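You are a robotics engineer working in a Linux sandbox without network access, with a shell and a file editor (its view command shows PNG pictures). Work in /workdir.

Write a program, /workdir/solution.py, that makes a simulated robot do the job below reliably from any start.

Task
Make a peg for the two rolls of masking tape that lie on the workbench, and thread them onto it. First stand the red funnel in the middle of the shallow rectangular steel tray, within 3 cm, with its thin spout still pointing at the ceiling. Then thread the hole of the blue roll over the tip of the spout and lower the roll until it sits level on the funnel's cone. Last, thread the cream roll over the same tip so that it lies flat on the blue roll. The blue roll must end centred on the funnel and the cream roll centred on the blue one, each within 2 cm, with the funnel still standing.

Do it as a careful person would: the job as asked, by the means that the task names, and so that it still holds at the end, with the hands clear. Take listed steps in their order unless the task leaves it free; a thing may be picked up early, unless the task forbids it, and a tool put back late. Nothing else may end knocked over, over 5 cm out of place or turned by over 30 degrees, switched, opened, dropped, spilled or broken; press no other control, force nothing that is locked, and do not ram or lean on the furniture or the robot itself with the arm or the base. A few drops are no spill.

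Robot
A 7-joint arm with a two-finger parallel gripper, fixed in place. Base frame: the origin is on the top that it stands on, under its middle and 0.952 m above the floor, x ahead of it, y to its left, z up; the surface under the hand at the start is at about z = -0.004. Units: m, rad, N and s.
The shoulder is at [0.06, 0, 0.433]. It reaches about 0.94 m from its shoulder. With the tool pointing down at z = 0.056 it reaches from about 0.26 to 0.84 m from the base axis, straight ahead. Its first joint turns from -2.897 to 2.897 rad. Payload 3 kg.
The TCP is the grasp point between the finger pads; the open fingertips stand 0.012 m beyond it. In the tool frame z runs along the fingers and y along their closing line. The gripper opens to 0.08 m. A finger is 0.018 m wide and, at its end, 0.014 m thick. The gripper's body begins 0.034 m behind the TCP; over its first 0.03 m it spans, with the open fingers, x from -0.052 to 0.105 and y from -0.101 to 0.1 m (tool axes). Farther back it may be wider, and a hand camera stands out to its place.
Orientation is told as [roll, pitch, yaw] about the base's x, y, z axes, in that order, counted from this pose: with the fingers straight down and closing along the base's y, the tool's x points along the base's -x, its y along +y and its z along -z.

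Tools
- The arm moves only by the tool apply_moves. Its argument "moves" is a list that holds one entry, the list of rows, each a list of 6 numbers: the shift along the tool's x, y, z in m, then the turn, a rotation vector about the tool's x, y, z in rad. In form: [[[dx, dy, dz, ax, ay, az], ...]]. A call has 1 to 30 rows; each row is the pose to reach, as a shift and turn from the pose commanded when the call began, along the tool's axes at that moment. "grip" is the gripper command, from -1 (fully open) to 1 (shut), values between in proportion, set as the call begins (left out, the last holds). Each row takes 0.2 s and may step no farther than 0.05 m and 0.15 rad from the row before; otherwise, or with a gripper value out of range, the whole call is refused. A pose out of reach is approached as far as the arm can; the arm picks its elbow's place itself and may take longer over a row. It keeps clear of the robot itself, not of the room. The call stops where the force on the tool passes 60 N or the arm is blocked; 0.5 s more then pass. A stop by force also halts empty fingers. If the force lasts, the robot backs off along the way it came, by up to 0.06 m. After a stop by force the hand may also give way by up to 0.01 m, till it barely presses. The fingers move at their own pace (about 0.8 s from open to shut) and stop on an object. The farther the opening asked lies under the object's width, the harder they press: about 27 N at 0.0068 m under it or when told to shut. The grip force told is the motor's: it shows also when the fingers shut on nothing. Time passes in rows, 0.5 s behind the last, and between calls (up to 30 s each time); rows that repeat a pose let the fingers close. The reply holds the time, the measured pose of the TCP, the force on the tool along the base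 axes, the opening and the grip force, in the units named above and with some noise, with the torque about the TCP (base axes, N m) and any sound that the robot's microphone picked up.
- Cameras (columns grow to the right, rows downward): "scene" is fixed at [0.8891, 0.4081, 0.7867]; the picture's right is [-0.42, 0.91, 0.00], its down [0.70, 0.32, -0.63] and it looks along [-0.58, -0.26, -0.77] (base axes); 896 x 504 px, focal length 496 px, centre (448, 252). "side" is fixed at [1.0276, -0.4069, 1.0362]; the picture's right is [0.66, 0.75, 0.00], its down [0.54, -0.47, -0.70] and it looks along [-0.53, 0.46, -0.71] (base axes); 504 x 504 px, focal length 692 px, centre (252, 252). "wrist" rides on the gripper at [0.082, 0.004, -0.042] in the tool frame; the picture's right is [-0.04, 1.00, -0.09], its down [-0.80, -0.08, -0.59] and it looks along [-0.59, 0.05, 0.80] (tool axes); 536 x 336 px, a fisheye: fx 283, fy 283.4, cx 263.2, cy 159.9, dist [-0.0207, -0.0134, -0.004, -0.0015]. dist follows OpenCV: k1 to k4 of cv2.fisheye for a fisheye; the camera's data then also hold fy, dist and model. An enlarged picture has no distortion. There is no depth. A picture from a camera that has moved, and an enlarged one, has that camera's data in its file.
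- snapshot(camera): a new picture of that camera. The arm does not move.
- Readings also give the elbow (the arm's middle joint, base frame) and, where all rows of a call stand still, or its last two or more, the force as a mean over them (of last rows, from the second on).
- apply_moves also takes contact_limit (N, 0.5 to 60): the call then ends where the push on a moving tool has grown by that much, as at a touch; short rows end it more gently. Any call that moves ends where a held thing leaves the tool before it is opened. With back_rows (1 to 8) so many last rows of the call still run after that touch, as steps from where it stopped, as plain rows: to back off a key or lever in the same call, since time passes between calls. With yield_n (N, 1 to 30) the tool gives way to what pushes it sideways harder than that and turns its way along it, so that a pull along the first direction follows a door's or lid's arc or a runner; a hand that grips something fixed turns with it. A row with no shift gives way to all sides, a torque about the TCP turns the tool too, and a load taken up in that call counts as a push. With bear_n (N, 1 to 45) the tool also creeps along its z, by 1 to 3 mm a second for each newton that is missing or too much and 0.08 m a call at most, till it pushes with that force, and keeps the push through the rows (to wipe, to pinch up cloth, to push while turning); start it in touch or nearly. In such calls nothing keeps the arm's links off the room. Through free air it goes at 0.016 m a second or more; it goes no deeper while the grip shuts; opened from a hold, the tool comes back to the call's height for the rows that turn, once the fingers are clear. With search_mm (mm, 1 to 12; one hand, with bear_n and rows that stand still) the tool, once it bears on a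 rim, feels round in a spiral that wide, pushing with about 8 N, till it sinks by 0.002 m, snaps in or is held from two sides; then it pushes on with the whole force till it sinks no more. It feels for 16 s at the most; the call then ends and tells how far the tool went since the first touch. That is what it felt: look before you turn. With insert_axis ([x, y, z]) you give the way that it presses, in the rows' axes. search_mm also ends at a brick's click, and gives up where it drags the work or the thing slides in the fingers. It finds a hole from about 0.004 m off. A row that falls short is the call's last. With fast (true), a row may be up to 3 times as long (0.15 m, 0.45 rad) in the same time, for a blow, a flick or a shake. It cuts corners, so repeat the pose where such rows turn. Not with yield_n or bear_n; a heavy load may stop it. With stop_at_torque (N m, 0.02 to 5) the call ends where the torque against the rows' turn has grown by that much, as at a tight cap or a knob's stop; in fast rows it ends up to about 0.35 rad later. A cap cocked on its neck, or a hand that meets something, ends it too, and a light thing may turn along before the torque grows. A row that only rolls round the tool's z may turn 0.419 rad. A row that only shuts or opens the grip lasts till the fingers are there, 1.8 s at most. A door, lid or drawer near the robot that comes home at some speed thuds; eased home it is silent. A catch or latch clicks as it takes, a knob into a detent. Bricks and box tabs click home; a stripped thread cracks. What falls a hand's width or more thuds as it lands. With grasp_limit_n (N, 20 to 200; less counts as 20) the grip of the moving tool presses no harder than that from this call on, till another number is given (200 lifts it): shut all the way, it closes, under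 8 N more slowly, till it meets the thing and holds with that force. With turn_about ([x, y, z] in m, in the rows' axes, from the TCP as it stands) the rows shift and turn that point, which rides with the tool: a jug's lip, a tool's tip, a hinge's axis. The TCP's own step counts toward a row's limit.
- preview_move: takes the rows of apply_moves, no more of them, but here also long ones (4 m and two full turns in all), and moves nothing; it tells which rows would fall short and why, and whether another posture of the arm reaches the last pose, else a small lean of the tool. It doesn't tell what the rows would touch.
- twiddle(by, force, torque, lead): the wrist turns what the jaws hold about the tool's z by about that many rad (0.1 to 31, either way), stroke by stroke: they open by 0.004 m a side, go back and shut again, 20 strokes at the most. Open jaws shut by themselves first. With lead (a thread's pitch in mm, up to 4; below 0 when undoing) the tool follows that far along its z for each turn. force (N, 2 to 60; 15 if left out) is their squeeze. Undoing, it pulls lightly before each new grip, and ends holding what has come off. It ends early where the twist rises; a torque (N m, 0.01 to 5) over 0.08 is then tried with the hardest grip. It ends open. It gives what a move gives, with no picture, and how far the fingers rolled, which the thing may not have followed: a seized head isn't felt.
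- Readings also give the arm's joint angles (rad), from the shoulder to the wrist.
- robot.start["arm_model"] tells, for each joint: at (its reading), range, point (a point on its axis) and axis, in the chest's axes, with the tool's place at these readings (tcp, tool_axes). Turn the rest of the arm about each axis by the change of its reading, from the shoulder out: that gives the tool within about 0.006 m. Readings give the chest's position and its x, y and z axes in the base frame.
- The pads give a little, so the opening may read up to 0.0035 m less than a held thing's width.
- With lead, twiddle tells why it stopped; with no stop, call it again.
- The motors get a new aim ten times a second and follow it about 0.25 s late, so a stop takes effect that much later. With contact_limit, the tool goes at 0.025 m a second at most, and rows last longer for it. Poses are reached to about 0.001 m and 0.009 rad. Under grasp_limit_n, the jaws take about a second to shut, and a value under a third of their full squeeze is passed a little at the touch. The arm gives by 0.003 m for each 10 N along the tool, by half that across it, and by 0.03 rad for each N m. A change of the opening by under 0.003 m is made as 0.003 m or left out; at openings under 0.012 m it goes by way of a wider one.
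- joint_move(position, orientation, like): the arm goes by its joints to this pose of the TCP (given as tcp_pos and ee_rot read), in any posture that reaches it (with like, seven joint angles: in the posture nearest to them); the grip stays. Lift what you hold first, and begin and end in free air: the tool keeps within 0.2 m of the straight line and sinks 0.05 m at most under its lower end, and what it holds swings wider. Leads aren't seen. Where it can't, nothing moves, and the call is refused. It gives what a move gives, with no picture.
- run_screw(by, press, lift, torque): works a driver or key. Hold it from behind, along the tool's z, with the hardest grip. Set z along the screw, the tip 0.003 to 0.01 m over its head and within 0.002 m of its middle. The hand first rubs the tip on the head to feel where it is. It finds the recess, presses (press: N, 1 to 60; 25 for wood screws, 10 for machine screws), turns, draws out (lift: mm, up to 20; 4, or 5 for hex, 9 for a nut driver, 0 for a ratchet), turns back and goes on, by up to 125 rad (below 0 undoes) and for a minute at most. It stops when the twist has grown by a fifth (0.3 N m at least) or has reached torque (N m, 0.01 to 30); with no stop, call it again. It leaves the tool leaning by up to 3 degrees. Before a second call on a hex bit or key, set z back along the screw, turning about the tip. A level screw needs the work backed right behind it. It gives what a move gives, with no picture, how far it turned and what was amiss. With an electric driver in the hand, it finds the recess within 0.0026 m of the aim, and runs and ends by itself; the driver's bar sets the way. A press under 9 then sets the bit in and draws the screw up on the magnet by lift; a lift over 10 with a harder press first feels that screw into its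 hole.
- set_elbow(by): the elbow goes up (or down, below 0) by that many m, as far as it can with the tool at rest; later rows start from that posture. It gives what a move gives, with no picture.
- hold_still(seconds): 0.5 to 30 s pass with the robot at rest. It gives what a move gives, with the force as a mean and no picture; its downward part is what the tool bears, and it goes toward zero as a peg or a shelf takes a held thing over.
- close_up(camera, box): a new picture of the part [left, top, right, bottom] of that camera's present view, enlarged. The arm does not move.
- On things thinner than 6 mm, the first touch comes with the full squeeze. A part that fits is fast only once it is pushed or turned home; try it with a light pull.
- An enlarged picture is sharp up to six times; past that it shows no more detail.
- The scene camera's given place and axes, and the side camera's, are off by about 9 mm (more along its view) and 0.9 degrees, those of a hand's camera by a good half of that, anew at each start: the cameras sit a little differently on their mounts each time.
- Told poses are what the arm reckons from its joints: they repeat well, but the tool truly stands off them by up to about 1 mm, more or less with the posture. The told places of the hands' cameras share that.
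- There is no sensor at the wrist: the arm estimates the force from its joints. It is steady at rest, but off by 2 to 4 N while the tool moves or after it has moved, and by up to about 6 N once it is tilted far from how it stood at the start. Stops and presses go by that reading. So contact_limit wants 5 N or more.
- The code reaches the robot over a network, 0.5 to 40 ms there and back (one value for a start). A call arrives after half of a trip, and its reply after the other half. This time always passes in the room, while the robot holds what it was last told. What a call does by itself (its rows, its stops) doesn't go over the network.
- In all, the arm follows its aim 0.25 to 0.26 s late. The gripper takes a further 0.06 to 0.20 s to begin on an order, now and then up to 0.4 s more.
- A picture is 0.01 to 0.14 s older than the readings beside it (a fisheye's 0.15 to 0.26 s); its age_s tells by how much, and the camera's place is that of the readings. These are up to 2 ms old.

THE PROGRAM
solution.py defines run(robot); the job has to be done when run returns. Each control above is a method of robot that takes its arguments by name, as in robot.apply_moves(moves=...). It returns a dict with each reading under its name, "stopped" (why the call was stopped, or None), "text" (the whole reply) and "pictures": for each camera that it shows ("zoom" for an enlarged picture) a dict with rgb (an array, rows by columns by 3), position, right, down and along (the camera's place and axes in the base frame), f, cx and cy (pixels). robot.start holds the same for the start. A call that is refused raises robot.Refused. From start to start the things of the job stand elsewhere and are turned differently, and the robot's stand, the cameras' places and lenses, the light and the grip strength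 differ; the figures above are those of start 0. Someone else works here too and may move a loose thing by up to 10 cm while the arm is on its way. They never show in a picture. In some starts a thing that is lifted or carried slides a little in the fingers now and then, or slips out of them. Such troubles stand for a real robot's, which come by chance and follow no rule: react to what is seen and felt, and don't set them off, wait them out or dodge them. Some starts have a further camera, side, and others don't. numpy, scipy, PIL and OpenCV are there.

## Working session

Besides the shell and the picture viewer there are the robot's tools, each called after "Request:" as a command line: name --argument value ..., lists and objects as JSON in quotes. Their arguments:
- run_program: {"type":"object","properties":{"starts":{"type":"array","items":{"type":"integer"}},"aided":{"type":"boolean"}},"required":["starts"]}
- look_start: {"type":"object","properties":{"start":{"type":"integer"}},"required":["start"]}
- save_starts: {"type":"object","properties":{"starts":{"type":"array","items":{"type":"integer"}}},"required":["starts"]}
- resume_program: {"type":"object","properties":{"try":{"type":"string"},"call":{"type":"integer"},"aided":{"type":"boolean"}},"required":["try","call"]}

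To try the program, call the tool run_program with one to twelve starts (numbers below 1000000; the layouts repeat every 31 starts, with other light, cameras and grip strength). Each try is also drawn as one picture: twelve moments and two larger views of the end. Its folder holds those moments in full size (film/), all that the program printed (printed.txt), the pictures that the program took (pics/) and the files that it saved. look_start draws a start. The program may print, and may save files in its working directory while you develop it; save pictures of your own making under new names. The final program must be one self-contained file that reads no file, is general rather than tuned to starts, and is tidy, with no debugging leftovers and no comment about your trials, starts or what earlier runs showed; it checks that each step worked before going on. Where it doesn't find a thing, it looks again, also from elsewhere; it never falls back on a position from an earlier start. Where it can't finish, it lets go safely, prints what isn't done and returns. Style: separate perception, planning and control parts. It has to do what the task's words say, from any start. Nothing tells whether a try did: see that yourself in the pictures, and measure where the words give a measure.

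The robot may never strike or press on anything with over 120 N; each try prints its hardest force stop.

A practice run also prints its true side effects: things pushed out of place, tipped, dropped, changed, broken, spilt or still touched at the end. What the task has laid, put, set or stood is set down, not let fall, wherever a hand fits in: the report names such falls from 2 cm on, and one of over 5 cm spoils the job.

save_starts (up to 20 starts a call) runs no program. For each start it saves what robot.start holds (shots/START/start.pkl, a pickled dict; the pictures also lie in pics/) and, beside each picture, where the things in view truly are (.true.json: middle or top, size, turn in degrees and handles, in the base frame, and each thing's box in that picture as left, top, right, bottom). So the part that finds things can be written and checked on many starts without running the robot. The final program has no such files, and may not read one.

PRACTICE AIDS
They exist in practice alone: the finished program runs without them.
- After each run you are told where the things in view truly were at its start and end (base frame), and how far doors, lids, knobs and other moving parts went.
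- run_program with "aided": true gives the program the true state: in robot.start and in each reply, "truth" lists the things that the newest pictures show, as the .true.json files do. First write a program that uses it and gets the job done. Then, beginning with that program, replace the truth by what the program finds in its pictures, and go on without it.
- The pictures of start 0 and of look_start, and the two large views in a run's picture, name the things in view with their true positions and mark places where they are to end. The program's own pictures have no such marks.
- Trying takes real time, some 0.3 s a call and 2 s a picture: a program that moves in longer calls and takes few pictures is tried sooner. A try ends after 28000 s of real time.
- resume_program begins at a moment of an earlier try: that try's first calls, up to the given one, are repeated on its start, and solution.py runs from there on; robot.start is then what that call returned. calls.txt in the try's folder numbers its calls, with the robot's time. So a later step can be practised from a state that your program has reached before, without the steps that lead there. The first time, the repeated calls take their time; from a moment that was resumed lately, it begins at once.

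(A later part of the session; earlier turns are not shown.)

```bash
cd /workdir && cat dev/src/22_spot.py dev/src/23_fit.py dev/src/24_clutter.py
```

```text
# ======================================================================================
# Perception: rough search in one picture
# ======================================================================================

class PlanView:
    """A picture redrawn on level planes near the bench, where things have their true size."""

    CELL = 0.004

    def __init__(self, view, bench, middle=SHOULDER, reach=WORK_RADIUS):
        ticks = np.arange(-reach, reach, self.CELL)
        x, y = np.meshgrid(middle[0] + ticks, middle[1] + ticks)
        self.points = np.stack([x, y, np.full_like(x, bench)], axis=-1)
        self.view, self.middle, self._layers = view, np.r_[middle[:2], bench], {}
        self.allowed = ((np.hypot(x - SHOULDER[0], y) < WORK_RADIUS)
                        & (stand_distance(self.points) > -0.02))

    def layer(self, height):
        if height not in self._layers:
            self._layers[height] = self.view.colours(self.points + height * UP)
        return self._layers[height]

    def _around(self, image, radius):
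        """For each cell, the image's values at twelve places on a circle round it."""
        steps = np.round(radius / self.CELL * level(np.arange(12) * np.pi / 6)).astype(int)
        return np.array([np.roll(image, (-dy, -dx), axis=(0, 1)) for dx, dy, _ in steps])

    def _peaks(self, score, least, count=3):
        score = blur(score, 1.0) * self.allowed
        rows, columns = np.nonzero((score == ndimage.maximum_filter(score, 15)) & (score > least))
        best = np.argsort(-score[rows, columns])[:count]
        return [(score[cell], cell) for cell in zip(rows[best], columns[best])]

    def rolls(self, colour, foot=0.0):
        """(score, place) of rings of the colour that lie at a height over the bench."""
        (top, shown), (bottom, _) = self.layer(foot + 0.025), self.layer(foot)
        if colour == "blue":
            upper, lower = (np.clip(blueness(rgb) / 0.3, 0, 1) for rgb in (top, bottom))
        else:
            upper, lower = lightness(top), lightness(bottom)
            shown = shown & (blueness(top) > -0.3) & (blueness(top) < 0.1)
        face = np.maximum(*(self._around(np.where(shown, upper, upper.min()), radius)
                            for radius in (0.046, 0.052)))
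        beyond = self._around(np.minimum(upper, lower), 0.071)
        hole = np.median(self._around(np.minimum(upper, lower), 0.02), axis=0)
        contrast = np.clip(np.minimum(face - beyond, face - hole), -0.3, 0.8) / 0.8
        peaks = self._peaks(contrast.mean(axis=0), 0.35)
        return [(score, self.points[cell] + foot * UP) for score, cell in peaks]

    def funnels(self):
        """(score, place) of red cones that stand mouth down."""
        red = [np.clip(redness(rgb) / 0.1 - 1.2, 0, 1) * shown
               for rgb, shown in map(self.layer, (0.0, 0.055, 0.1))]
        spout = ndimage.maximum_filter(red[2], 3) - self._around(red[2], 0.025).mean(axis=0) / 2
        body = 0.6 * self._around(red[0], 0.046).mean(axis=0) + 0.2 * (red[1] + spout)
        peaks = self._peaks(body - self._around(red[0], 0.085).mean(axis=0) / 2, 0.5)
        return [(score, self.points[cell]) for score, cell in peaks]

    def trays(self):
        """(score, place, heading, scale) of grey rectangles of the tray's size."""
        rgb, shown = self.layer(0.017)
        light = blur(lightness(rgb), 0.6)
        grey = (np.abs(redness(rgb)) < 0.12) & (np.abs(blueness(rgb)) < 0.2) & shown
        layers = np.dstack([light, grey, shown]).astype(np.float32)
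        size = light.shape[0]
        best = np.zeros((size, size, 3), np.float32)
        for degrees in range(0, 180, 5):
            warp = cv2.getRotationMatrix2D(((size - 1) / 2, (size - 1) / 2), degrees, 1)
            score, scale = self._rectangles(cv2.warpAffine(layers, warp, (size, size)))
            found = np.dstack([score, np.full_like(score, np.radians(degrees)), scale])
            found = cv2.warpAffine(found, warp, (size, size),
                                   flags=cv2.WARP_INVERSE_MAP | cv2.INTER_NEAREST)
            best = np.where(found[..., :1] > best[..., :1], found, best)
        return [(score, self.points[cell], *best[cell][1:])
                for score, cell in self._peaks(best[..., 0], 0.25)]

    def _rectangles(self, layers):
        """How well, and at what scale, a tray lying along the rows fits at each cell."""
        light, grey, shown = cv2.split(layers)
        dx, dy = (np.abs(cv2.Sobel(light, -1, *order)) / 4 for order in ((1, 0), (0, 1)))
        ends = cv2.blur(cv2.dilate(np.clip((dx - 2 * dy) / 0.2, 0, 1), np.ones((1, 3))), (1, 25))
        sides = cv2.blur(cv2.dilate(np.clip((dy - 2 * dx) / 0.2, 0, 1), np.ones((3, 1))), (39, 1))
        scales = np.float32([0.9, 0.95, 1.0, 1.05])
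        outlines = []
        for scale in scales:
            along, across = round(0.103 * scale / self.CELL), round(0.072 * scale / self.CELL)
            edges = np.array([np.roll(ends, along, 1), np.roll(ends, -along, 1),
                              np.roll(sides, across, 0), np.roll(sides, -across, 0)])
            outlines.append((edges.mean(axis=0) + edges.min(axis=0)) / 2)
        inner = cv2.blur(light, (39, 25))
        darkest = cv2.erode(cv2.blur(light + 9 * (1 - shown), (7, 7)), np.ones((47, 63)))
        metal = np.clip((inner - darkest) / 0.4, 0, 1) * cv2.blur(grey, (39, 25))
        return np.max(outlines, axis=0) * metal, scales[np.argmax(outlines, axis=0)]


def tumbled_guesses(thing, views, middle):
    """A thing in those poses, leaning or tipped over, that best match where its colour shows."""
    cell, reach, border = 0.005, 70, 30
    ticks = np.arange(-reach - border, reach + border)
    cells = np.stack(np.meshgrid(ticks, ticks, np.arange(28), indexing="ij"), axis=-1)
    looks = [view.colours(middle + cell * cells) for view in views]
    match = np.prod([np.where(shown, thing.has_colour(rgb), 0.4) + 0.3 for rgb, shown in looks], 0)
    match = match.astype(np.float32)

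    def mean_at(points):
        steps = np.round(points / cell).astype(int) + (border, border, 0)
        return np.mean([match[x:x + 2 * reach, y:y + 2 * reach, np.clip(z, 0, 27)]
                        for x, y, z in steps], axis=0)

    halo = (thing.radius + 0.018) * SPOKES[::4] + 0.013 * UP
    if isinstance(thing, Roll):
        halo = np.vstack([halo, 0.015 * SPOKES[::8] + thing.height * UP])
        attitudes = itertools.product((8, 22, 36, 50, 64), (0.0, 0.02, 0.04))
    else:
        attitudes = itertools.product((8, 25, 100, 112), (0.0, 0.015))
    found = []
    for (degrees, rise), heading in itertools.product(attitudes, np.arange(16) * np.pi / 8):
        tilt = np.radians(degrees)
        pose = pose_of((rise + thing.radius * np.sin(tilt)) * UP, turn(tilt * level(heading)))
        score = mean_at(placed(pose, thing.face())) - mean_at(placed(pose, halo))
        best = np.r_[np.unravel_index(score.argmax(), score.shape), reach] - reach
        found.append((score.max(), thing.at(shifted(pose, middle + cell * best))))
    return [guess for _, guess in sorted(found, key=lambda guess: -guess[0])[:8]]


# ======================================================================================
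# Perception: fitting the shapes to edges
# ======================================================================================

SIGHT_STEPS = np.arange(0.003, 0.17, 0.004)[:, None]


@dataclass
class Slack:
    """How far a fit may move a thing, as standard deviations.

    Shift and turn count in the axes of a frame and about its origin; by default these are the
    base's axes at the thing's foot. Scale is a share of all sizes together, stretch of each.
    """
    shift: tuple = (0.03, 0.03, 0.0)
    turn: tuple = (0.0, 0.0, 0.0)
    scale: float = 0.0
    stretch: float = 0.0
    frame: np.ndarray = None


def unhidden(points, view, others):
    """Which points none of the other things hide."""
    lines = points[:, None] + unit(view.position - points)[:, None] * SIGHT_STEPS
    clear = np.ones(len(points), bool)
    for other in others:
        clear &= other.distance(lines).min(axis=1) > 0.001
    return clear


def colour_share(thing, views, others):
    """The share of the thing's visible face that has the right colour in the views."""
    points, right = placed(thing.pose, thing.face()), [True]
    for view in views:
        colours, shown = view.colours(points)
        right.extend(thing.has_colour(colours)[shown & unhidden(points, view, others)])
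    return np.mean(right)


def open_edges(thing, view, others):
    """The thing's edge rows, and which of them the view should show."""
    rows = thing.edges(thing.local(view.position), thing.size)
    points = placed(thing.pose, rows[:, 0])
    keep = (rows[:, 4, 0] > 0) & view.project(points)[1]
    keep[keep] = ~view.behind_hand(points[keep], 0.003)
    beside = placed(thing.pose, rows[keep, 0] + 0.002 * rows[keep, 2])
    others = [other for other in others if other.name != thing.name]
    clear = unhidden(beside, view, others)
    for other in others:
        clear &= other.distance(points[keep] + 0.005 * UP) > 0.002
    if isinstance(thing, Funnel):
        line = unit(view.position - beside)[:, None] * np.vstack([SIGHT_STEPS, -SIGHT_STEPS])
        clear &= thing.distance(beside[:, None] + line).min(axis=1) > 0     # red on red is no edge
    keep[keep] = clear
    return rows, keep


def find_edges(thing, view, rows, span):
    """Search across each edge point. Gives normals, offsets in pixels, and which were found."""
    points = placed(thing.pose, rows[:, 0])
    pixels = view.project(points)[0]
    along, outward = (view.project(points + 1e-4 * rows[:, k] @ thing.pose[:3, :3].T)[0] - pixels
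                      for k in (1, 2))
    along = unit(along)
    normals = along[:, ::-1] * (1, -1)
    normals *= np.sign((normals * outward).sum(axis=1))[:, None]
    per_metre = view.focal[0] / np.median(np.linalg.norm(points - view.position, axis=1))
    reach = max(2.5, span * per_metre)
    gap = max(3, round(0.006 * per_metre)) if thing.RIDGE else 2
    steps = 0.5 * np.arange(-round(2 * reach) - gap - 1, round(2 * reach) + gap + 2)
    across = pixels[:, None] + steps[:, None] * normals[:, None]
    colours = np.mean([sample(view.rgb, across + k * along[:, None]) for k in (-1, 0, 1)], axis=0)
    cue = (colours * rows[:, None, 3]).sum(axis=-1)
    before, here, after = cue[:, :-2 * gap], cue[:, gap:-gap], cue[:, 2 * gap:]
    response = here - np.maximum(before, after) if thing.RIDGE else before - after
    contrast = (response / (colours[:, gap:-gap].max(axis=-1) + 30))[:, 1:-1]
    left, middle, right = response[:, :-2], response[:, 1:-1], response[:, 2:]
    steps = steps[gap + 1:-gap - 1]
    peaks = (middle >= left) & (middle > right) & (contrast > 0.06)
    # Highlights inside the tray outshine its rim, which is told by being the outermost line.
    strength = (np.clip(contrast, 0, 0.15) * np.exp(steps / reach) if thing.RIDGE
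                else np.maximum(contrast, 0))
    merit = peaks * np.sqrt(strength) * np.exp(-0.7 * (steps / reach) ** 2)
    best = np.arange(len(rows)), merit.argmax(axis=1)
    bulge = np.maximum(2 * middle[best] - left[best] - right[best], 1e-6)
    offsets = steps[best[1]] + 0.25 * np.clip((right[best] - left[best]) / bulge, -1, 1)
    return normals, offsets, merit[best] > 0, reach


class EdgeFit:
    """Least squares that lays the edges of things on the edges in the views.

    With calibrate, the camera's mount and the height of the bench are found as well.
    Unknowns are kept in units of their slack, so that the prior is the identity.
    """

    SPANS = (0.014, 0.010, 0.007, 0.004, 0.003, 0.002, 0.002)
    MOUNT_SLACK = np.array([0.006] * 3 + [0.012] * 3)
    BENCH_SLACK = 0.015
    VIEW_SLACK = 0.0004
    PIXEL_NOISE = 0.7

    def __init__(self, things, slacks, views, others=(), calibrate=False):
        self.first, self.things, self.slacks = list(things), list(things), slacks
        self.views, self.others, self.calibrate = views, list(others), calibrate
        counts = [7 + len(thing.size) for thing in things] + [3] * len(views) + [6, 1]
        blocks = np.split(np.arange(sum(counts)), np.cumsum(counts)[:-1])
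        self.thing_blocks, self.view_blocks = blocks[:len(things)], blocks[len(things):-2]
        self.mount_block, self.bench_block = blocks[-2:]
        self.unknowns = np.zeros(sum(counts))
        self.agreeing = np.zeros((len(things), len(views)))
        self.expected = np.zeros_like(self.agreeing)

    mount = property(lambda self: self.unknowns[self.mount_block] * self.MOUNT_SLACK)

    @property
    def quality(self):
        """For each thing, the share of its visible edges that lie on edges in the pictures."""
        return self.agreeing.sum(axis=1) / np.maximum(self.expected.sum(axis=1), 25)

    def solve(self, spans=SPANS):
        for span in spans:
            normal, pull = np.eye(len(self.unknowns)), -self.unknowns
            for t, v in np.ndindex(self.agreeing.shape):
                self._add_edges(t, v, span, normal, pull)
            self.unknowns = self.unknowns + np.linalg.solve(normal, pull)
            self.things = [self._moved(t) for t in range(len(self.things))]
            if self.calibrate:
                for view in self.views:
                    view.remount(self.mount)
        return self

    def _frame(self, t):
        frame = self.slacks[t].frame
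        return pose_of(self.first[t].position, np.eye(3)) if frame is None else frame

    def _growth(self, t):
        """The change of a thing's sizes for each of its size unknowns."""
        size, slack = self.first[t].size, self.slacks[t]
        return np.vstack([slack.scale * size, slack.stretch * np.diag(size)])

    def _moved(self, t):
        values, slack, frame = self.unknowns[self.thing_blocks[t]], self.slacks[t], self._frame(t)
        change = pose_of(values[:3] * slack.shift, turn(values[3:6] * slack.turn))
        pose = frame @ change @ np.linalg.inv(frame) @ self.first[t].pose
        rise = self.unknowns[self.bench_block] * self.BENCH_SLACK
        thing = self.first[t].at(shifted(pose, rise * UP))
        thing.size = thing.size + values[6:] @ self._growth(t)
        return thing

    def _add_edges(self, t, v, span, normal, pull):
        view, slack, frame = self.views[v], self.slacks[t], self._frame(t)
        stray = self.unknowns[self.view_blocks[v]] * self.VIEW_SLACK
        thing = self.things[t].at(shifted(self.things[t].pose, stray))
        rows, keep = open_edges(thing, view, self.things + self.others)
        self.expected[t, v], self.agreeing[t, v] = keep.sum(), 0
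        if keep.sum() < 8:
            return
        normals, offsets, found, reach = find_edges(thing, view, rows[keep], span)
        self.agreeing[t, v] = (found & (np.abs(offsets) < max(1.0, reach / 3))).sum()

        points = placed(thing.pose, rows[keep, 0])
        moves = view.project(points[:, None] + 1e-5 * np.eye(3))[0] - view.project(points[:, None])[0]
        slope = (moves * normals[:, None]).sum(axis=-1) / 1e-5
        eye, own_slope = thing.local(view.position), slope @ thing.pose[:3, :3]
        by_size = [((thing.edges(eye, thing.size + step) - rows)[keep, 0] * own_slope).sum(axis=1)
                   / 1e-5 for step in 1e-5 * np.eye(len(thing.size))]
        by_mount = -np.hstack([slope @ view.axes,
                               np.cross(points - view.position, slope) @ view.axes])
        jacobian = np.hstack([
            slope @ frame[:3, :3] * slack.shift,
            np.cross(points - frame[:3, 3], slope) @ frame[:3, :3] * slack.turn,
            np.column_stack(by_size) @ self._growth(t).T,
            slope * self.VIEW_SLACK,
            by_mount * self.MOUNT_SLACK * self.calibrate,
            slope[:, 2:] * self.BENCH_SLACK * self.calibrate])
        weights = found / (1 + (offsets / (0.5 * reach)) ** 2) ** 2 / self.PIXEL_NOISE ** 2
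        index = np.r_[self.thing_blocks[t], self.view_blocks[v], self.mount_block, self.bench_block]
        normal[np.ix_(index, index)] += jacobian.T @ (jacobian * weights[:, None])
        pull[index] += jacobian.T @ (weights * offsets)


# ======================================================================================
# Perception: what else stands on the bench
# ======================================================================================

def raised_points(views, bench):
    """Points that stand above the bench, from the parallax between views a little apart."""
    first, others = views[0], views[1:]
    rows, columns = first.rgb.shape[:2]

    def full(coarse):
        return cv2.resize(coarse.astype(np.float32), (columns, rows))

    def detail(view):
        light = np.log(view.rgb + 25)
        return blur(light, 0.7) - blur(light, 2.5)

    def energy(image):
        return cv2.blur(cv2.transform(image * image, np.ones((1, 3))), (7, 7))

    grid = np.meshgrid(*((np.arange(n // 4) + 0.5) * n / (n // 4) - 0.5 for n in (columns, rows)))
    pixels = np.stack(grid, axis=-1)
    rays = first.rays(pixels)
    usable = ndimage.binary_erosion(first.colours(first.position + rays)[1], iterations=2)
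    own, theirs = detail(first), [detail(view) for view in others]
    own_energy = energy(own) + 2e-4
    nearness = np.arange(0.3, 6.5, 0.1)
    costs = np.zeros((len(nearness), len(others)) + usable.shape, np.float32)
    for n, k in np.ndindex(costs.shape[:2]):
        there = others[k].project(first.position + rays / nearness[n])[0]
        warped = cv2.remap(theirs[k], full(there), None, cv2.INTER_LINEAR)
        cost = sample(energy(own - warped) / (own_energy + energy(warped)), pixels)
        costs[n, k] = np.where(sample(usable.astype(np.float32), there / 4) > 0.5, cost, np.nan)
    costs = costs.mean(axis=1)
    heights = first.position[2] - bench + rays[..., 2] / nearness[:, None, None]
    low_unseen = (np.isnan(costs) & (heights < 0.02)).any(axis=0)
    costs = np.nan_to_num(costs, nan=1.0)
    best, least = costs.argmin(axis=0), costs.min(axis=0)
    rivals = (heights < 0.012) | (np.abs(np.arange(len(nearness))[:, None, None] - best) > 3)
    sure = (usable & ~low_unseen & (least < 0.2) & (sample(own_energy, pixels) > 1.2e-3)
            & (np.where(rivals, costs, 1).min(axis=0) > 2 * least + 0.08))
    below, above = (np.take_along_axis(costs, np.clip(best + k, 0, len(costs) - 1)[None], 0)[0]
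                    for k in (-1, 1))
    finer = nearness[best] + 0.05 * (below - above) / np.maximum(below + above - 2 * least, 1e-6)
    return first.position + rays[sure] / finer[sure, None]


class Clutter:
    """A map of the distance from whatever stands on the bench besides the things of the job."""

    CELL, REACH, TALLEST = 0.01, 1.3, 0.3
    UNSEEN_DISTANCE = 0.02      # space that no view has shown counts as this near to something

    def __init__(self, bench):
        self.corner = np.array([-self.REACH, -self.REACH, bench])
        self.points, self.views, self._field = np.zeros((0, 3)), [], None

    def add(self, views):
        points = raised_points(views, self.corner[2])
        keep = (stand_distance(points) > 0.025) & (np.abs(points).max(axis=1) < self.REACH - 0.02)
        keep &= box_distance(points[:, :2], PLATE[0][:2], PLATE[1][:2]) > 0.015
        keep &= points[:, 2] < self.corner[2] + self.TALLEST
        self.points, self._field = np.vstack([self.points, points[keep]]), None
        self.views.append(views[0])

    def leave_out(self, thing):
        """Drop the points that lie on a known thing or over it."""
        under = self.points * (1, 1, 0) + thing.position[2] * UP
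        keep = (thing.distance(self.points) > 0.025) & (thing.distance(under) > 0.01)
        if not keep.all():
            self.points, self._field = self.points[keep], None

    def distance(self, points):
        if self._field is None:
            self._field = self._build()
        cells = np.moveaxis((points - self.corner) / self.CELL, -1, 0)
        return ndimage.map_coordinates(self._field, cells, order=1, mode="nearest")

    def _build(self):
        count = round(2 * self.REACH / self.CELL)
        company = KDTree(self.points).query_ball_point(self.points, 0.018, return_length=True)
        points = self.points[company >= 4] - self.corner
        tops = np.full((count, count), -1.0)
        np.maximum.at(tops, tuple(np.round(points[:, :2] / self.CELL).astype(int).T), points[:, 2])
        seen = self._seen_heights(count)
        tops[tops > np.maximum(seen - 0.02, 0.07)] = self.TALLEST
        # Anything tall is taken to be at least as wide as a bottle below its neck.
        disc = np.hypot(*np.mgrid[-2:3, -2:3]) < 2.3
        body = ndimage.maximum_filter(np.where(tops > 0.14, tops - 0.06, -1), footprint=disc)
        tops = np.maximum(tops, np.where(ndimage.maximum_filter(tops, 7) < body + 0.08, body, -1))
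        tops[0, 0] = 0
        heights = np.arange(0, self.TALLEST + 0.16, self.CELL)
        field = ndimage.distance_transform_edt(heights > tops[..., None] + 0.005) * self.CELL
        unseen = (seen[..., None] < 0.08) & (heights < self.TALLEST)
        return np.minimum(field, np.where(unseen, 0.055 + self.UNSEEN_DISTANCE, 1))

    def _seen_heights(self, count):
        """For each cell, the height up to which some view has shown it."""
        ticks, heights = (np.arange(count // 4) * 4 + 1.5) * self.CELL, np.arange(0.04, 0.33, 0.04)
        points = np.stack(np.meshgrid(ticks, ticks, heights, indexing="ij"), axis=-1) + self.corner
        shown = np.zeros(points.shape[:-1], bool)
        for view in self.views:
            shown |= view.colours(points)[1]
        return np.kron((shown * heights).max(axis=-1), np.ones((4, 4)))
```

```bash
cd /workdir && cat dev/src/25_world.py dev/src/40_control.py
```

```text
# ======================================================================================
# Perception: where the things are
# ======================================================================================

NAMES = ("funnel", "tray", "blue", "cream")
GOOD_FIT, FAIR_FIT = 0.8, 0.55


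def spot(name, plan_view):
    """Rough guesses at a thing in one picture, as (score, thing), best first."""
    if name == "tray":
        return [(score, Tray(name, pose_of(at, turn(heading * UP)), scale))
                for score, at, heading, scale in plan_view.trays()]
    kind, found = (Funnel, plan_view.funnels()) if name == "funnel" else (Roll, plan_view.rolls(name))
    return [(score, kind(name, pose_of(at, np.eye(3)))) for score, at in found]


def spot_in_all(name, plan_views, apart):
    """Distinct guesses from several pictures, those that most pictures share first."""
    guesses = sorted((guess for plan_view in plan_views for guess in spot(name, plan_view)),
                     key=lambda guess: -guess[0])
    things, votes = [], []
    for score, thing in guesses:
        gaps = [np.linalg.norm(thing.position - other.position) for other in things]
        if gaps and min(gaps) < apart:
            votes[np.argmin(gaps)] += score ** 6
        else:
            things.append(thing)
            votes.append(score ** 6)
    return [things[k] for k in np.argsort(votes)[::-1]]


class World:
    """What is known of the bench, the hand camera's mount and the things."""

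    def __init__(self):
        self.bench, self.mount, self.clutter = 0.0, np.zeros(6), None
        self.things, self.first_places, self.lost = {}, {}, set(NAMES)

    def others(self, name):
        return [thing for thing in self.things.values() if thing.name not in self.lost | {name}]

    def covering(self, thing):
        """The rolls that lie on top of a thing."""
        return [other for other in self.others(thing.name) if isinstance(other, Roll)
                and other.position[2] > thing.position[2] + 0.01
                and off_centre(other, thing) < other.radius]

    def note(self, thing):
        self.things[thing.name] = thing
        self.first_places.setdefault(thing.name, thing.position)
        self.lost.discard(thing.name)
        self.clutter.leave_out(thing)
        return thing

    def map_clutter(self, station):
        for view in station:
            view.remount(self.mount)
        self.clutter.add(station)
        for thing in self.things.values():
            self.clutter.leave_out(thing)

    def calibrate(self, stations):
        """Find the things, the bench's height and the mount together. Tells if that worked."""
        views = [station[0] for station in stations]
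        plan_views = [self._plan_view(view) for view in views]
        things = [thing for name in NAMES for thing in spot_in_all(name, plan_views, 0.05)[:1]]
        slacks = [Slack(turn=(0, 0, 0.2 * thing.RIDGE), scale=0.06) for thing in things]
        if len(things) < 2:
            return False
        fit = EdgeFit(things, slacks, views, calibrate=True).solve((0.02, 0.016) + EdgeFit.SPANS)
        good = [thing for thing, quality in zip(fit.things, fit.quality) if quality > FAIR_FIT]
        if len(good) < 2:
            return False
        self.bench, self.mount = good[0].position[2], fit.mount
        self.clutter = Clutter(self.bench)
        for thing in good:
            self.note(thing)
        for thing in good:
            self.measure(thing, views)
        for station in stations:
            self.map_clutter(station)
        return True

    def measure(self, guess, views):
        """Find the size and place of a thing that stands flat on the bench."""
        usual = np.median([thing.radius / thing.NOMINAL[0] for thing in self.things.values()])
        guesses = [guess] + [type(guess)(guess.name, shifted(guess.pose, shift), usual)
                             for shift in 0.005 * level(guess.heading + np.arange(4) * np.pi / 2)]
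        yaw = (0, 0, 0.2 * guess.RIDGE)
        thing = self._best_fit(guesses, Slack(turn=yaw, scale=0.05), views, enough=0.9)[1]
        if thing is None:
            return None
        fine = EdgeFit([thing], [Slack(turn=yaw, scale=0.02, stretch=0.002)], views,
                       self.others(thing.name)).solve((0.002, 0.002))
        return self.note(self._with_tab(fine.things[0], views))

    def follow_resting(self, name, views):
        """Update a thing that lies as it did, though it may have been pushed along."""
        thing = self.things[name]
        slack = Slack(shift=(0.03, 0.03, 0.0004), turn=(0, 0, 0.2 * thing.RIDGE))

        def guesses():
            yield thing
            for guess in spot_in_all(name, [self._plan_view(view) for view in views], 0.01)[:3]:
                yield thing.at(guess.pose if name == "tray" else levelled(thing, guess.position))

        found = self._best_fit(guesses(), slack, views)[1]
        return found and self.note(found)

    def confirm(self, name, views):
        """Update a resting thing; if rolls hide most of it, its colour vouches for it."""
        thing, found = self.things[name], self.follow_resting(name, views)
        if found is None and name != "tray" and self.covering(thing):
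            return thing if colour_share(thing, views, self.others(name)) > 0.75 else None
        return found

    def follow_held(self, name, grip, view):
        """Update a thing in the fingers, which was held with the tool at grip in its frame."""
        thing = self.things[name].at(view.tool @ np.linalg.inv(grip))
        cant = abs(grip[2, 1])          # pads that do not lie flat on it let it rock as well
        slack = Slack(shift=(0.005, 0.001 + 0.01 * cant, 0.005),
                      turn=(0.01 + 0.3 * cant, 0.1, 0.01), frame=view.tool)
        swings = [0 * UP] + [angle * view.tool[:3, k] for angle in (0.2, -0.2, 0.45, -0.45)
                             for k in (1, 0)]
        guesses = (thing.at(turned(shifted(thing.pose, -sag * UP), swing, view.tool[:3, 3]))
                   for swing in swings for sag in (0, 0.012))
        found = self._best_fit(guesses, slack, [view], spans=EdgeFit.SPANS[2:])[1]
        self.things[name] = found or thing
        return found

    def find_anyhow(self, name, views):
        """Find a thing in whatever attitude it has come to rest, or else count it as lost."""
        self.lost.add(name)
        if not views:
            return None
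        plan_views = [self._plan_view(view) for view in views]
        if name not in self.things:
            guesses = spot_in_all(name, plan_views, 0.03)[:3]
            return next(filter(None, (self.measure(guess, views) for guess in guesses)), None)
        thing = self.things[name]
        if isinstance(thing, Tray):
            return self.follow_resting(name, views)
        for cover in self.covering(thing):      # too little of it shows for a free fit
            axes = cover.pose[:3, :3] if isinstance(thing, Roll) else thing.pose[:3, :3]
            self.things[name] = thing.at(pose_of(thing.position, axes))
            if cover.tilt < 0.25 and self.follow_resting(name, views):
                return self.things[name]

        def guesses():
            yield thing
            for guess in spot_in_all(name, plan_views, 0.02)[:3]:
                yield thing.at(guess.pose)
            yield from tumbled_guesses(thing, views, plan_views[0].middle)

        found = self._best_fit(guesses(), Slack((0.03, 0.03, 0.01), (0.2, 0.2, 0.2)), views)[1]
        return found and self.note(self._with_tab(self._settled(found, views), views))

    def _settled(self, thing, views):
        """A thing that lies about flat on the bench or in the tray, fitted as lying just so."""
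        floor = self.bench + any(isinstance(other, Tray) and other.surrounds(thing.position)
                                 for other in self.others(thing.name)) * Tray.FLOOR
        if thing.tilt > np.radians(4.5) or abs(thing.position[2] - floor) > 0.007:
            return thing
        flat = thing.at(levelled(thing, np.r_[thing.position[:2], floor]))
        return EdgeFit([flat], [Slack()], views, self.others(thing.name)).solve().things[0]

    def _plan_view(self, view):
        along = view.axes[:, 2]
        middle = view.position + along * (view.position[2] - self.bench) / max(-along[2], 0.5)
        return PlanView(view, self.bench, middle, 0.36)

    def _best_fit(self, guesses, slack, views, enough=GOOD_FIT, spans=EdgeFit.SPANS):
        best = (FAIR_FIT, None)
        for guess in guesses:
            fit = EdgeFit([guess], [slack], views, self.others(guess.name)).solve(spans)
            if fit.quality[0] > best[0] and colour_share(fit.things[0], views, fit.others) > 0.6:
                best = (fit.quality[0], fit.things[0])
            if best[0] > enough:
                break
        return best

    def _with_tab(self, thing, views):
        """A funnel turned about its axis so that its x points to the tab, where that shows."""
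        if not isinstance(thing, Funnel) or self.covering(thing):
            return thing
        earlier = self.things.get(thing.name, thing).pose[:3, 0] @ thing.pose[:3, :3]
        red, looks = np.zeros(len(SPOKES)), np.zeros(len(SPOKES))
        points = placed(thing.pose, 1.2 * thing.radius * SPOKES + 0.002 * UP)
        for view in views:
            colours, shown = view.colours(points)
            toward = unit(view.position - points)[:, None] * np.arange(0, 0.2, 0.005)[:, None]
            shown &= thing.distance(points[:, None] + np.hstack([toward, -toward])).min(1) > 0.004
            red += shown * (redness(colours) > 0.14)
            looks += shown
        share = red / (looks + 0.2)
        merit = (ndimage.uniform_filter1d(share, 4, mode="wrap")
                 - np.maximum(np.roll(share, 5), np.roll(share, -5)))
        tab = (merit > merit.max() - 0.1) @ SPOKES if merit.max() > 0.35 else earlier
        return thing.at(thing.pose @ pose_of(np.zeros(3), turn(heading_of(tab) * UP)))


# ======================================================================================
# Control
# ======================================================================================

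class Setback(Exception):
    """A step did not go as planned."""


class DeadEnd(Setback):
    """No way was found to do a step."""


class Arm:
    ROW_TIME, MOST_ROWS = 0.2, 28
    TURN_SPEED = 0.5

    def __init__(self, robot):
        self.robot, self.reading, self.trail = robot, robot.start, []

    pose = property(lambda self: tool_pose(self.reading))
    joints = property(lambda self: np.array(self.reading["joint angles"]))
    opening = property(lambda self: self.reading["grip_width"])

    def _call(self, control, **arguments):
        try:
            return getattr(self.robot, control)(**arguments)
        except self.robot.Refused as refusal:
            raise Setback(str(refusal)) from refusal

    def _moves(self, poses):
        relative = np.linalg.inv(self.pose) @ np.array(poses)
        rotvecs = turn_between(np.eye(3), relative[:, :3, :3])
        return [np.hstack([relative[:, :3, 3], rotvecs]).tolist()]

    def _steps(self, poses, speed):
        """Poses one row apart along the straight lines through the given ones."""
        poses = [self.pose, *poses]
        gaps = np.array([pose_gap(*pair) for pair in zip(poses, poses[1:])])
        times = np.r_[0, np.cumsum((gaps / (speed, self.TURN_SPEED)).max(axis=1) + 1e-9)]
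        ticks = np.linspace(0, times[-1], int(times[-1] / self.ROW_TIME) + 2)[1:]
        places = np.minimum(np.interp(ticks, times, np.arange(len(poses))), len(poses) - 1 - 1e-9)
        return [between(poses[int(at)], poses[int(at) + 1], at % 1) for at in places]

    def can_follow(self, poses):
        reply = self._call("preview_move", moves=self._moves(poses))
        return "would fall short" not in reply["text"]

    def follow(self, poses, speed=0.2):
        """Go through tool poses and come to rest at the last."""
        steps = self._steps(poses, speed)
        for first in range(0, len(steps), self.MOST_ROWS):
            part = steps[first:first + self.MOST_ROWS]
            self.reading = self._call("apply_moves", moves=self._moves(part + part[-1:] * 2))
            distance, angle = pose_gap(self.pose, part[-1])
            reached = np.argmin([sum(pose_gap(self.pose, step)) for step in part])
            self.trail += part[:reached + 1]
            if self.reading["stopped"] or distance > 0.008 or angle > 0.04:
                raise Setback(self.reading["stopped"] or "the arm fell short")

    def feel_toward(self, pose, speed, near):
        """Go slowly to a pose, or till something is touched. Gives the distance that is left.

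        The force is only an estimate, so a touch that is not near the pose is tried once more.
        """
        for limit in (5, 9):
            steps = self._steps([pose], max(speed, pose_gap(self.pose, pose)[0] / 5))
            self.reading = self._call("apply_moves", moves=self._moves(steps), contact_limit=limit)
            left = pose_gap(self.pose, pose)[0]
            if left < near:
                break
        return left

    def jump(self, pose, joints):
        """Go by the joints from one high pose to another."""
        angles = Rotation.from_matrix(pose[:3, :3] @ TOOL_DOWN).as_euler("xyz")
        self.reading = self._call("joint_move", position=pose[:3, 3].tolist(),
                                  orientation=angles.tolist(), like=joints.tolist())
        if self.reading["stopped"]:
            raise Setback(self.reading["stopped"])
        self.follow([pose])

    def set_opening(self, opening, aside=0.0):
        """Open or shut the fingers, while the tool may give way along their closing line."""
        grip = float(np.clip(1 - 2 * opening / FULL_OPENING, -1, 1))
        rows = [[0.0, float(aside), 0.0, 0.0, 0.0, 0.0]] * (4 if aside else 1)
        self.reading = self._call("apply_moves", moves=[rows], grip=grip)

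    def _picture(self, camera):
        return self._call("snapshot", camera=camera)["pictures"][camera]

    def hand_view(self, mount):
        """A picture is older than its told place, so it is taken once the hand is at rest."""
        for _ in range(4):
            before = self.pose
            self.reading = self._call("hold_still", seconds=0.5)
            if np.less(pose_gap(before, self.pose), (0.0006, 0.002)).all():
                break
        return View(self._picture("wrist"), self.pose, self.opening, mount)

    def room_views(self):
        cameras = [name for name in self.robot.start["pictures"] if name != "wrist"]
        return [View(self._picture(camera)) for camera in cameras]
```

```bash
cd /workdir && cat dev/src/50_job.py; cat dev/dbg.py; cat /tmp/a.py
```

```text
# ======================================================================================
# Control: looking about
# ======================================================================================

class Scout:
    """Takes the hand's camera round and keeps the world up to date."""

    STEEP = ((0.1, 0.48), (-0.1, 0.55))         # lookouts: how far aside and how high the camera is
    SLANTING = ((0.24, 0.45), (-0.24, 0.45))

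    def __init__(self, arm, world, planner):
        self.arm, self.world, self.planner = arm, world, planner

    def rise(self):
        if self.arm.pose[2, 3] > TRAVEL_HEIGHT - 0.04:
            return
        way, joints = self.planner.way_up(self.arm.pose, self.arm.joints, 0.12)
        try:
            self.arm.follow(way)
        except Setback:
            if self.arm.reading["stopped"]:
                raise
            self.arm.jump(way[-1], joints)      # a joint has come to its end

    def survey(self):
        """Find the things, and map what else stands about."""
        stations = []
        for places in (self._sightings(NAMES, 1), self._all_round()):
            stations += [station for place in places
                         for station in self._look_at(place, self.STEEP, parallax=True)]
            if self.world.calibrate(stations):
                return
        raise Setback("the things are not to be seen")

    def map_anew(self):
        """Forget what else stands about, and map it again."""
        self.world.clutter = Clutter(self.world.bench)
        for place in self.world.first_places.values():
            for station in self._look_at(place, self.STEEP, parallax=True):
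                self.world.map_clutter(station)

    def inspect(self, place):
        """Look at a place, and update all things that were near it."""
        views = [station[0] for station in self._look_at(place, self.SLANTING)]
        for name in ("cream", "blue", "funnel", "tray"):
            thing = self.world.things.get(name)
            if thing and np.linalg.norm((thing.position - place)[:2]) < 0.2:
                self.world.find_anyhow(name, views)

    def search(self, name):
        """Look for a thing where it was, where the room's cameras suggest, and all round."""
        last = [self.world.things[name].position] if name in self.world.things else []
        for place in itertools.chain(last, self._sightings([name], 3), self._all_round()):
            stations = self._look_at(place, self.STEEP, parallax=not last)
            found = self.world.find_anyhow(name, [station[0] for station in stations])
            for station in stations if not last else ():
                self.world.map_clutter(station)
            if found:
                return

    def _sightings(self, names, count):
        self.rise()
        plan_views = [PlanView(view, self.world.bench) for view in self.arm.room_views()]
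        for name in names:
            for guess in spot_in_all(name, plan_views, 0.09)[:count]:
                yield guess.position

    def _all_round(self):
        headings = sorted(np.arange(-3, 4) * 0.65, key=lambda turn: abs(turn - self.arm.joints[0]))
        for heading, radius in itertools.product(headings, (0.35, 0.72)):
            yield SHOULDER * (1, 1, 0) + radius * level(heading)

    def _look_at(self, place, lookouts, parallax=False):
        """Views of a place from the lookouts, each as a list of views a little apart."""
        self.rise()
        if self.arm.opening < FULL_OPENING - 0.005:
            self.arm.set_opening(FULL_OPENING)
        stations = []
        lookouts = [self.planner.lookout(place * (1, 1, 0), *lookout) for lookout in lookouts]
        for pose, joints in sorted(filter(None, lookouts),
                                   key=lambda lookout: np.abs(lookout[1] - self.arm.joints).max()):
            try:
                self.arm.jump(pose, joints)
                station = [self.arm.hand_view(self.world.mount)]
                for direction in station[0].axes.T[:2] if parallax else ():
                    self.arm.follow([shifted(pose, 0.035 * direction)])
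                    station.append(self.arm.hand_view(self.world.mount))
                stations.append(station)
            except Setback as setback:
                print(f"a lookout was left out: {setback}")
        return stations


# ======================================================================================
# Control: handling
# ======================================================================================

class Handler:
    """Picks things up, carries them and sets them down, with a look at every stage."""

    def __init__(self, arm, world, planner, scout):
        self.arm, self.world, self.planner, self.scout = arm, world, planner, scout
        self.held, self.grip, self.taken_at = None, None, None
        self.fallen = set()     # things that left the fingers before they were set down

    def put_in_place(self, name):
        thing, things = self.world.things[name], self.world.things
        if name == "blue" and is_threaded(thing, things["funnel"]):
            return self._press_level(thing)
        if is_loaded_in_tray(thing, self.world):
            return self._recentre(thing)
        plan = self.planner.transfer(thing, placing_grips(thing), goals_of(name, things))
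        if plan is None:
            return self.put_aside(name)
        self._pick_up(thing, plan.grip, plan.joints, lift_shifts(thing, things["funnel"]))
        for _ in range(3):
            self._carry(goals_of(name, things))
            target = self._aim()
            if np.linalg.norm((target - self.arm.pose)[:2, 3]) < 0.02:
                return self._set_down(target)
        raise Setback("it cannot be brought over its place")

    def put_aside(self, name):
        """Stand a thing on a bare place of the bench."""
        thing = self.world.things[name]
        for place in itertools.islice(free_places(name, self.world), 4):
            plan = self.planner.transfer(thing, fetching_grips(thing), level_goals(place))
            if plan is not None:
                shifts = lift_shifts(thing, self.world.things["funnel"])
                self._pick_up(thing, plan.grip, plan.joints, shifts)
                self._carry(level_goals(place))
                target = levelled(self._look_at_load()[0], place) @ self.grip
                return self._land(target)
        raise DeadEnd("there is no clear way to take it")

    def let_go(self):
        """After a setback, put back what is in the fingers, by the way that it came."""
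        if self.held is None:
            return
        way_back = [pose for pose in self.arm.trail[::-1] if pose[2, 3] > self.taken_at[2, 3] + 0.025]
        try:
            self._check_hold()
            self.arm.follow([self.arm.pose] + way_back, speed=0.1)
            landing = shifted(self.taken_at, -0.002 * UP)
        except Setback:
            landing = shifted(self.arm.pose, (self.taken_at - self.arm.pose)[2, 3] * UP)
        if self._holds():
            self.planner.failed_grips.append(self.taken_at)
            self.arm.feel_toward(landing, speed=0.015, near=0.02)
        else:
            self.fallen.add(self.held)
        self._release()

    def _press_level(self, roll):
        """Press down the high side of a roll that leans on the cone."""
        touch, joints = self._best_grip(roll, levelling_touches(roll))
        seen, pose = self._approach(roll, touch, joints, 0.0)
        seat = goals_of(roll.name, self.world.things)[0, :3, 3]
        seated = levelled(seen, seat - 0.001 * UP) @ touch
        self.arm.feel_toward(shifted(pose, 0.004 * UP), speed=0.025, near=0.004)
        self.arm.feel_toward(pose_of(seated[:3, 3], pose[:3, :3]), speed=0.005, near=0.002)
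        self.arm.follow([shifted(self.arm.pose, 0.03 * UP)], speed=0.04)
        self.fallen.discard(roll.name)

    def _recentre(self, funnel):
        """Move the funnel to the middle of the tray, together with the rolls on it."""
        self._pick_up(funnel, *self._best_grip(funnel, placing_grips(funnel)), [0.01 * UP])
        shift = (self.world.things["tray"].position - funnel.centre) * (1, 1, 0)
        self.arm.follow([shifted(self.arm.pose, shift)], speed=0.03)
        self._land(shifted(self.taken_at, shift))
        for roll in self.world.covering(funnel):
            self.world.note(roll.at(shifted(roll.pose, shift)))

    def _best_grip(self, thing, grips):
        grips, joints, _ = self.planner.best_grips(thing, grips)
        if not len(grips):
            raise DeadEnd("there is no clear way to it")
        return grips[0], joints[0]

    def _approach(self, thing, grip, joints, opening):
        """Bring the fingers over a grip. Gives the thing as last seen, and the pose of the grip."""
        pose, over = thing.pose @ grip, 0.055 * approach_direction(thing)
        self.planner.failed_grips.append(pose)
        way, joints = self.planner.way_up(shifted(pose, over), joints, 0.07)
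        self.scout.rise()
        self.arm.jump(way[-1], joints)
        self.arm.follow(way[:1])
        seen = self._look_again(thing)
        self.arm.set_opening(opening)
        self.arm.follow([shifted(pose, seen.position - thing.position + over)], speed=0.08)
        seen = self._look_again(thing)
        return seen, shifted(pose, seen.position - thing.position)

    def _pick_up(self, thing, grip, joints, shifts):
        seen, pose = self._approach(thing, grip, joints, thing.grip_width + GRIP_PLAY)
        above = self.arm.pose
        if self.arm.feel_toward(pose, speed=0.025, near=0.002) > 0.005:
            self.arm.follow([above], speed=0.05)
            raise Setback("the fingers did not get down to it")
        self.planner.failed_grips.pop()
        self.held, self.taken_at, self.arm.trail = thing.name, self.arm.pose, []
        self.grip = closed_grip(thing, np.linalg.inv(seen.pose) @ self.taken_at)
        self.arm.set_opening(0.0)
        self._check_hold()
        self.arm.follow([shifted(self.taken_at, shift) for shift in shifts], speed=0.06)

    def _look_again(self, thing):
        seen = self.world.confirm(thing.name, [self.arm.hand_view(self.world.mount)])
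        if seen is None or np.linalg.norm(seen.position - thing.position) > 0.015:
            raise Setback("it is no longer where it was")
        return seen

    def _holds(self):
        return abs(self.arm.opening - self.world.things[self.held].grip_width) < 0.009

    def _check_hold(self):
        if not self._holds():
            raise Setback("it is not in the fingers")

    def _look_at_load(self):
        """See how the held thing sits in the fingers now."""
        view = self.arm.hand_view(self.world.mount)
        self._check_hold()
        thing = self.world.follow_held(self.held, self.grip, view)
        if thing is None:
            raise Setback("it cannot be made out in the fingers")
        self.grip = np.linalg.inv(thing.pose) @ view.tool
        return thing, view

    def _carry(self, goals):
        thing, view = self._look_at_load()
        plan = self.planner.carry_on(thing, view.tool, self.arm.joints, goals)
        if plan is None or not self.arm.can_follow([*plan.path, plan.end]):
            raise Setback("there is no clear way to carry it")
        self.arm.follow(plan.path, speed=0.12)

    def _aim(self):
        """Look at the load and at what lies under it. Gives the tool's pose for setting it down."""
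        thing, view = self._look_at_load()
        if not self.world.confirm(BASES[thing.name], [view]):
            raise Setback(f"the {BASES[thing.name]} is not where it was")
        place = goals_of(thing.name, self.world.things)[0, :3, 3]
        target = levelled(thing, place + thing.position - thing.centre) @ self.grip
        return dipped(target, place, thing.hole) if thing.name == "blue" else target

    def _set_down(self, target):
        height = self.arm.pose[2, 3] - target[2, 3]
        self.arm.follow([shifted(target, max(height, 0.035) * UP)], speed=0.06)
        if self.arm.feel_toward(shifted(target, 0.035 * UP), speed=0.025, near=0.004) > 0.004:
            raise Setback("it met something on its way down")
        self._land(self._aim())

    def _land(self, target):
        """Set the load down at a tool pose that lies just under the present one."""
        if np.linalg.norm((target - self.arm.pose)[:2, 3]) > 0.025:
            raise Setback("it is not over its place")
        self.arm.follow([shifted(target, 0.01 * UP)], speed=0.03)
        if self.arm.feel_toward(shifted(target, -0.002 * UP), speed=0.005, near=0.008) > 0.009:
            raise Setback("it does not go down to its place")
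        self._check_hold()
        self.fallen.discard(self.held)
        self._release()

    def _release(self):
        thing = self.world.things[self.held]
        self.world.things[self.held] = thing.at(self.arm.pose @ np.linalg.inv(self.grip))
        if isinstance(thing, Funnel):
            self.arm.set_opening(thing.grip_width + 0.03)
        else:       # the finger in the hole keeps its place
            outward = np.sign(self.grip[:3, 3] @ self.grip[:3, 1])
            self.arm.set_opening(thing.grip_width + 0.009, 0.005 * outward)
        self.held = None
        self.arm.follow([shifted(self.arm.pose, 0.03 * UP)], speed=0.04)


# ======================================================================================
# The job
# ======================================================================================

class Job:
    MOST_TURNS, MOST_DEAD_ENDS = 14, 2
    WORDS = {"funnel": "standing the funnel in the middle of the tray",
             "blue": "seating the blue roll on the funnel",
             "cream": "laying the cream roll on the blue one"}

    def __init__(self, robot):
        self.arm, self.world = Arm(robot), World()
        camera = np.linalg.inv(self.arm.pose) @ View(robot.start["pictures"]["wrist"]).told
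        self.planner = Planner(self.world, np.array(robot.start["arm_model"]["range"]), camera)
        self.scout = Scout(self.arm, self.world, self.planner)
        self.handler = Handler(self.arm, self.world, self.planner, self.scout)
        self.dead_ends = 0

    def work(self):
        self.scout.survey()
        for _ in range(self.MOST_TURNS):
            for name in ("cream", "blue", "funnel", "tray"):
                if name in self.world.lost:
                    self.scout.search(name)
            undone = self.undone()
            if not undone or self.world.lost & {undone[0], BASES[undone[0]]}:
                return
            self._take_turn(undone[0])

    def undone(self):
        """The steps from the first one on that the latest looks do not show to be done."""
        def done(name):
            return (not self.world.lost & {name, BASES[name]} and name not in self.handler.fallen
                    and is_in_place(name, self.world.things))
        return list(itertools.dropwhile(done, STEPS))

    def _take_turn(self, step):
        """Do a step or clear the way for it, then look at what has come of that."""
        name = next(iter(in_the_way(step, self.world)), step)
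        try:
            if name == step:
                self.handler.put_in_place(name)
            else:
                self.handler.put_aside(name)
        except Setback as setback:
            print(f"{name}: {setback}")
            self.handler.let_go()
            if isinstance(setback, DeadEnd):
                self.dead_ends += 1
                if self.dead_ends > self.MOST_DEAD_ENDS:
                    raise
                self.scout.map_anew()
        thing, tray = self.world.things[name], self.world.things["tray"]
        self.scout.inspect(thing.position)
        if off_centre(thing, tray) > 0.19:
            self.scout.inspect(tray.position)


def run(robot):
    job = Job(robot)
    try:
        job.work()
    except Setback as setback:
        print(f"Stopped: {setback}")
    if job.world.lost:
        print("Not found:", ", ".join(sorted(job.world.lost)))
    undone = [job.WORDS[name] for name in job.undone()]
    print("Not done: " + "; ".join(undone) if undone else "Done: both rolls are on the funnel.")


# ---------------- DEBUG WRAPPER (dev only) ----------------
import pickle as _pk, time as _time, traceback as _tb
np.set_printoptions(precision=1,suppress=True,linewidth=200)
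_run=run; _L=open('log.txt','w'); _S={'truth':None,'n':0,'views':[], 't':0}
def _log(*a): print(f"[{_S['t']:.0f}]",*a,file=_L,flush=True)
def _true(name,thing):
    T=_S['truth'] or []
    c=[t for t in T if t['name']=={'funnel':'funnel','tray':'steel drip tray'}.get(name,'masking tape')]
    if not c: return ''
    mid=thing.position+thing.height/2*thing.axis+(0.0105*thing.radius/0.06*thing.pose[:3,0] if name=='funnel' else 0)
    t=min(c,key=lambda t:np.linalg.norm(mid-t['centre']))
    return f" ERR {(mid-t['centre'])*1000} tilt {t['tilt']}"+(f" dyaw {np.degrees(wrap(thing.heading-np.radians(t['yaw']))):.0f}" if name=='funnel' else '')
def _desc(t): return 'None' if t is None else f"{t.name} {t.position*1000} tilt {np.degrees(t.tilt):.1f}"+_true(t.name,t)
def _wrap(cls,name,after):
    f=getattr(cls,name)
    def g(self,*a,**k):
        t0=_time.time(); r=f(self,*a,**k); after(self,r,a,_time.time()-t0); return r
    setattr(cls,name,g)
_wrap(World,'_best_fit',lambda s,r,a,dt:_S.__setitem__('q',r[0]))
for _n in ('follow_resting','follow_held','find_anyhow','measure'):
    _wrap(World,_n,lambda s,r,a,dt,n=_n:_log(n,f"v{len(_S['views'])-1} q{_S['q']:.2f} {dt:.1f}s",_desc(r) if r else f'{getattr(a[0],"name",a[0])} None',r.size*1000 if r and n=='measure' else ''))
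_wrap(World,'calibrate',lambda s,r,a,dt:_log('calibrate',r,len(a[0]),s.mount*1000,f'bench {s.bench*1000:.1f} {dt:.1f}s'))
def _pl(s,r,a,dt):
    _S.setdefault('plans',[]).append((dict(s.world.things),a))
    _log('plan',a[0].name,f'{dt:.1f}s',None if r is None else f"cost {r.cost:.2f} head {np.degrees(heading_of(r.path[0][:3,0])):.0f}->{np.degrees(heading_of(r.end[:3,0])):.0f} lean {np.degrees(np.arccos(-r.end[2,2])):.0f} zmax {r.path[:,2,3].max():.2f} zmid {r.path[10,2,3]:.2f} q {r.joints}")
for _n in ('transfer','carry_on'): _wrap(Planner,_n,_pl)
def _hv(s,r,a,dt):
    _S['views'].append(r); r.truth=[t for t in (_S['truth'] or []) if t['name'] in('funnel','steel drip tray','masking tape')]
    r.known={k:(type(t).__name__,dict(t.__dict__)) for k,t in _S['job'].world.things.items()}; r.held=_S['job'].handler.held; r.grip=_S['job'].handler.grip
_wrap(Arm,'hand_view',_hv)
class _Robot:
    def __init__(s,r): s.r=r; s.start=r.start; s.Refused=r.Refused
    def __getattr__(s,n):
        def g(**k):
            r=getattr(s.r,n)(**k); _S['n']+=1; _S['t']=r.get('t',_S['t'])
            if r.get('truth') and n=='snapshot': _S['truth']=r['truth']
            snd=[l for l in r['text'].split('\n') if 'sound' in l or 'heard' in l or 'thud' in l]
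            if r['stopped'] or 'grip' in k or 'contact_limit' in k or snd or 'short' in r['text']:
                _log(f"  #{_S['n']}",n,{a:round(b,2) for a,b in k.items() if a in('grip','contact_limit')},r.get('tcp_pos'),'F',r.get('wrist_force'),'w',r.get('grip_width'),r.get('grasp_force'),(r['stopped'] or '')[:70],snd,r['text'][:200] if 'short' in r['text'] else '')
            if TRACE and n=='apply_moves' and (j:=_S['job']).world.things.get('tray') and np.linalg.norm(np.array(r['tcp_pos'])-j.world.things['tray'].position)<0.15 and r['tcp_pos'][2]<0.135:
                T=s.r.snapshot(camera='wrist')['truth']; P=tool_pose(r); c=j.world.things['tray'].position
                u=unit(P[:3,1]*(1,1,0)); u*=np.sign(u@(P[:3,3]-c)); f=unit(np.cross(UP,u)); f*=np.sign(f@P[:3,0]); M=np.array([u,f,UP])
                _log('TR',_S['n'],'tcp',M@(P[:3,3]-c)*1000,'F',M@r['wrist_force'],*[f"{t['name'][:3]} {M@(np.array(t['centre'])-c-(t['name']=='funnel')*0.0105*level(np.radians(t['yaw'])))*1000} t{t['tilt']}" for t in T if t['name'] in('funnel','masking tape') and np.linalg.norm(t['centre']-c)<0.2])
            return r
        return g
TRACE=False
_print=print
def print(*a,**k):
    if 'file' not in k: _log('SAY',*a)
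    _print(*a,**k)
_wrap(Job,'__init__',lambda s,r,a,dt:_S.__setitem__('job',s))
INJECT=None
if INJECT:
    _rng=np.random.default_rng(); _carry=Handler._carry; _todo=dict(INJECT)
    def _bad_carry(s,goals):
        if s.held not in _todo: return _carry(s,goals)
        f=s.arm.follow; lo,hi=_todo.pop(s.held)
        def g(poses,speed=0.2):
            del s.arm.follow; st=s.arm._steps(poses,0.04); dd=_rng.uniform(lo,hi)
            k=next((i for i,p in enumerate(st) if np.linalg.norm((p-st[-1])[:2,3])<=dd),len(st)-1)
            f(st[:k+1],speed); _log('INJECT',s.held,round(dd,3)); s.arm.set_opening(s.arm.opening+0.006); s.arm.set_opening(0); raise Setback('injected drop')
        s.arm.follow=g; _carry(s,goals)
    Handler._carry=_bad_carry
def run(robot):
    t0=_time.time()
    try: _run(_Robot(robot))
    except Exception: print(_tb.format_exc())
    w=_S['job'].world
    if 'truth' in robot.start:
        _S['truth']=robot.snapshot(camera='scene')['truth']
    for t in w.things.values(): _log('END',_desc(t))
    _log(f'real {_time.time()-t0:.0f}s')
    for v in _S['views']: v.rgb=v.rgb.astype(np.uint8)
    ser=lambda t:(type(t).__name__,t.__dict__)
    _pk.dump(dict(views=[v.__dict__ for v in _S['views']],things={k:ser(t) for k,t in w.things.items()},bench=w.bench,mount=w.mount,points=w.clutter and w.clutter.points,cviews=w.clutter and [_S['views'].index(v) for v in w.clutter.views],camera=_S['job'].planner.camera,limits=_S['job'].planner.limits,plans=[{k:ser(t) for k,t in p[0].items()} for p in _S.get('plans',[])]),open('dbg.pkl','wb'))
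import sys; sys.path.insert(0,'dev')
from ld import *; from viz import draw
d,V,w,P=load('021_start44')
t=w.things['funnel']; print(t.position,t.axis)
G=fetching_grips(t); poses=t.pose@G
tc=P._touch_cost(poses,'funnel',t.grip_width+GRIP_PLAY,np.outer((0,0.03,0.06,0.1,0.14),UP)); print(tc.reshape(-1,24).min(1))
g,j,c=P.best_grips(t,G); print(len(g),c[:5], [ (t.pose@x)[:3,3] for x in g[:2]])
print((t.pose@G[-1])[:3,3],w.bench)
for pl in itertools.islice(free_places('funnel',w),4): print(pl,pdesc(P.transfer(t,G,level_goals(pl))))
cv2.imwrite('/tmp/a.png',np.hstack([draw(v,[t],3,crop=(t.position,420)) for v in V[26:28]]))
```

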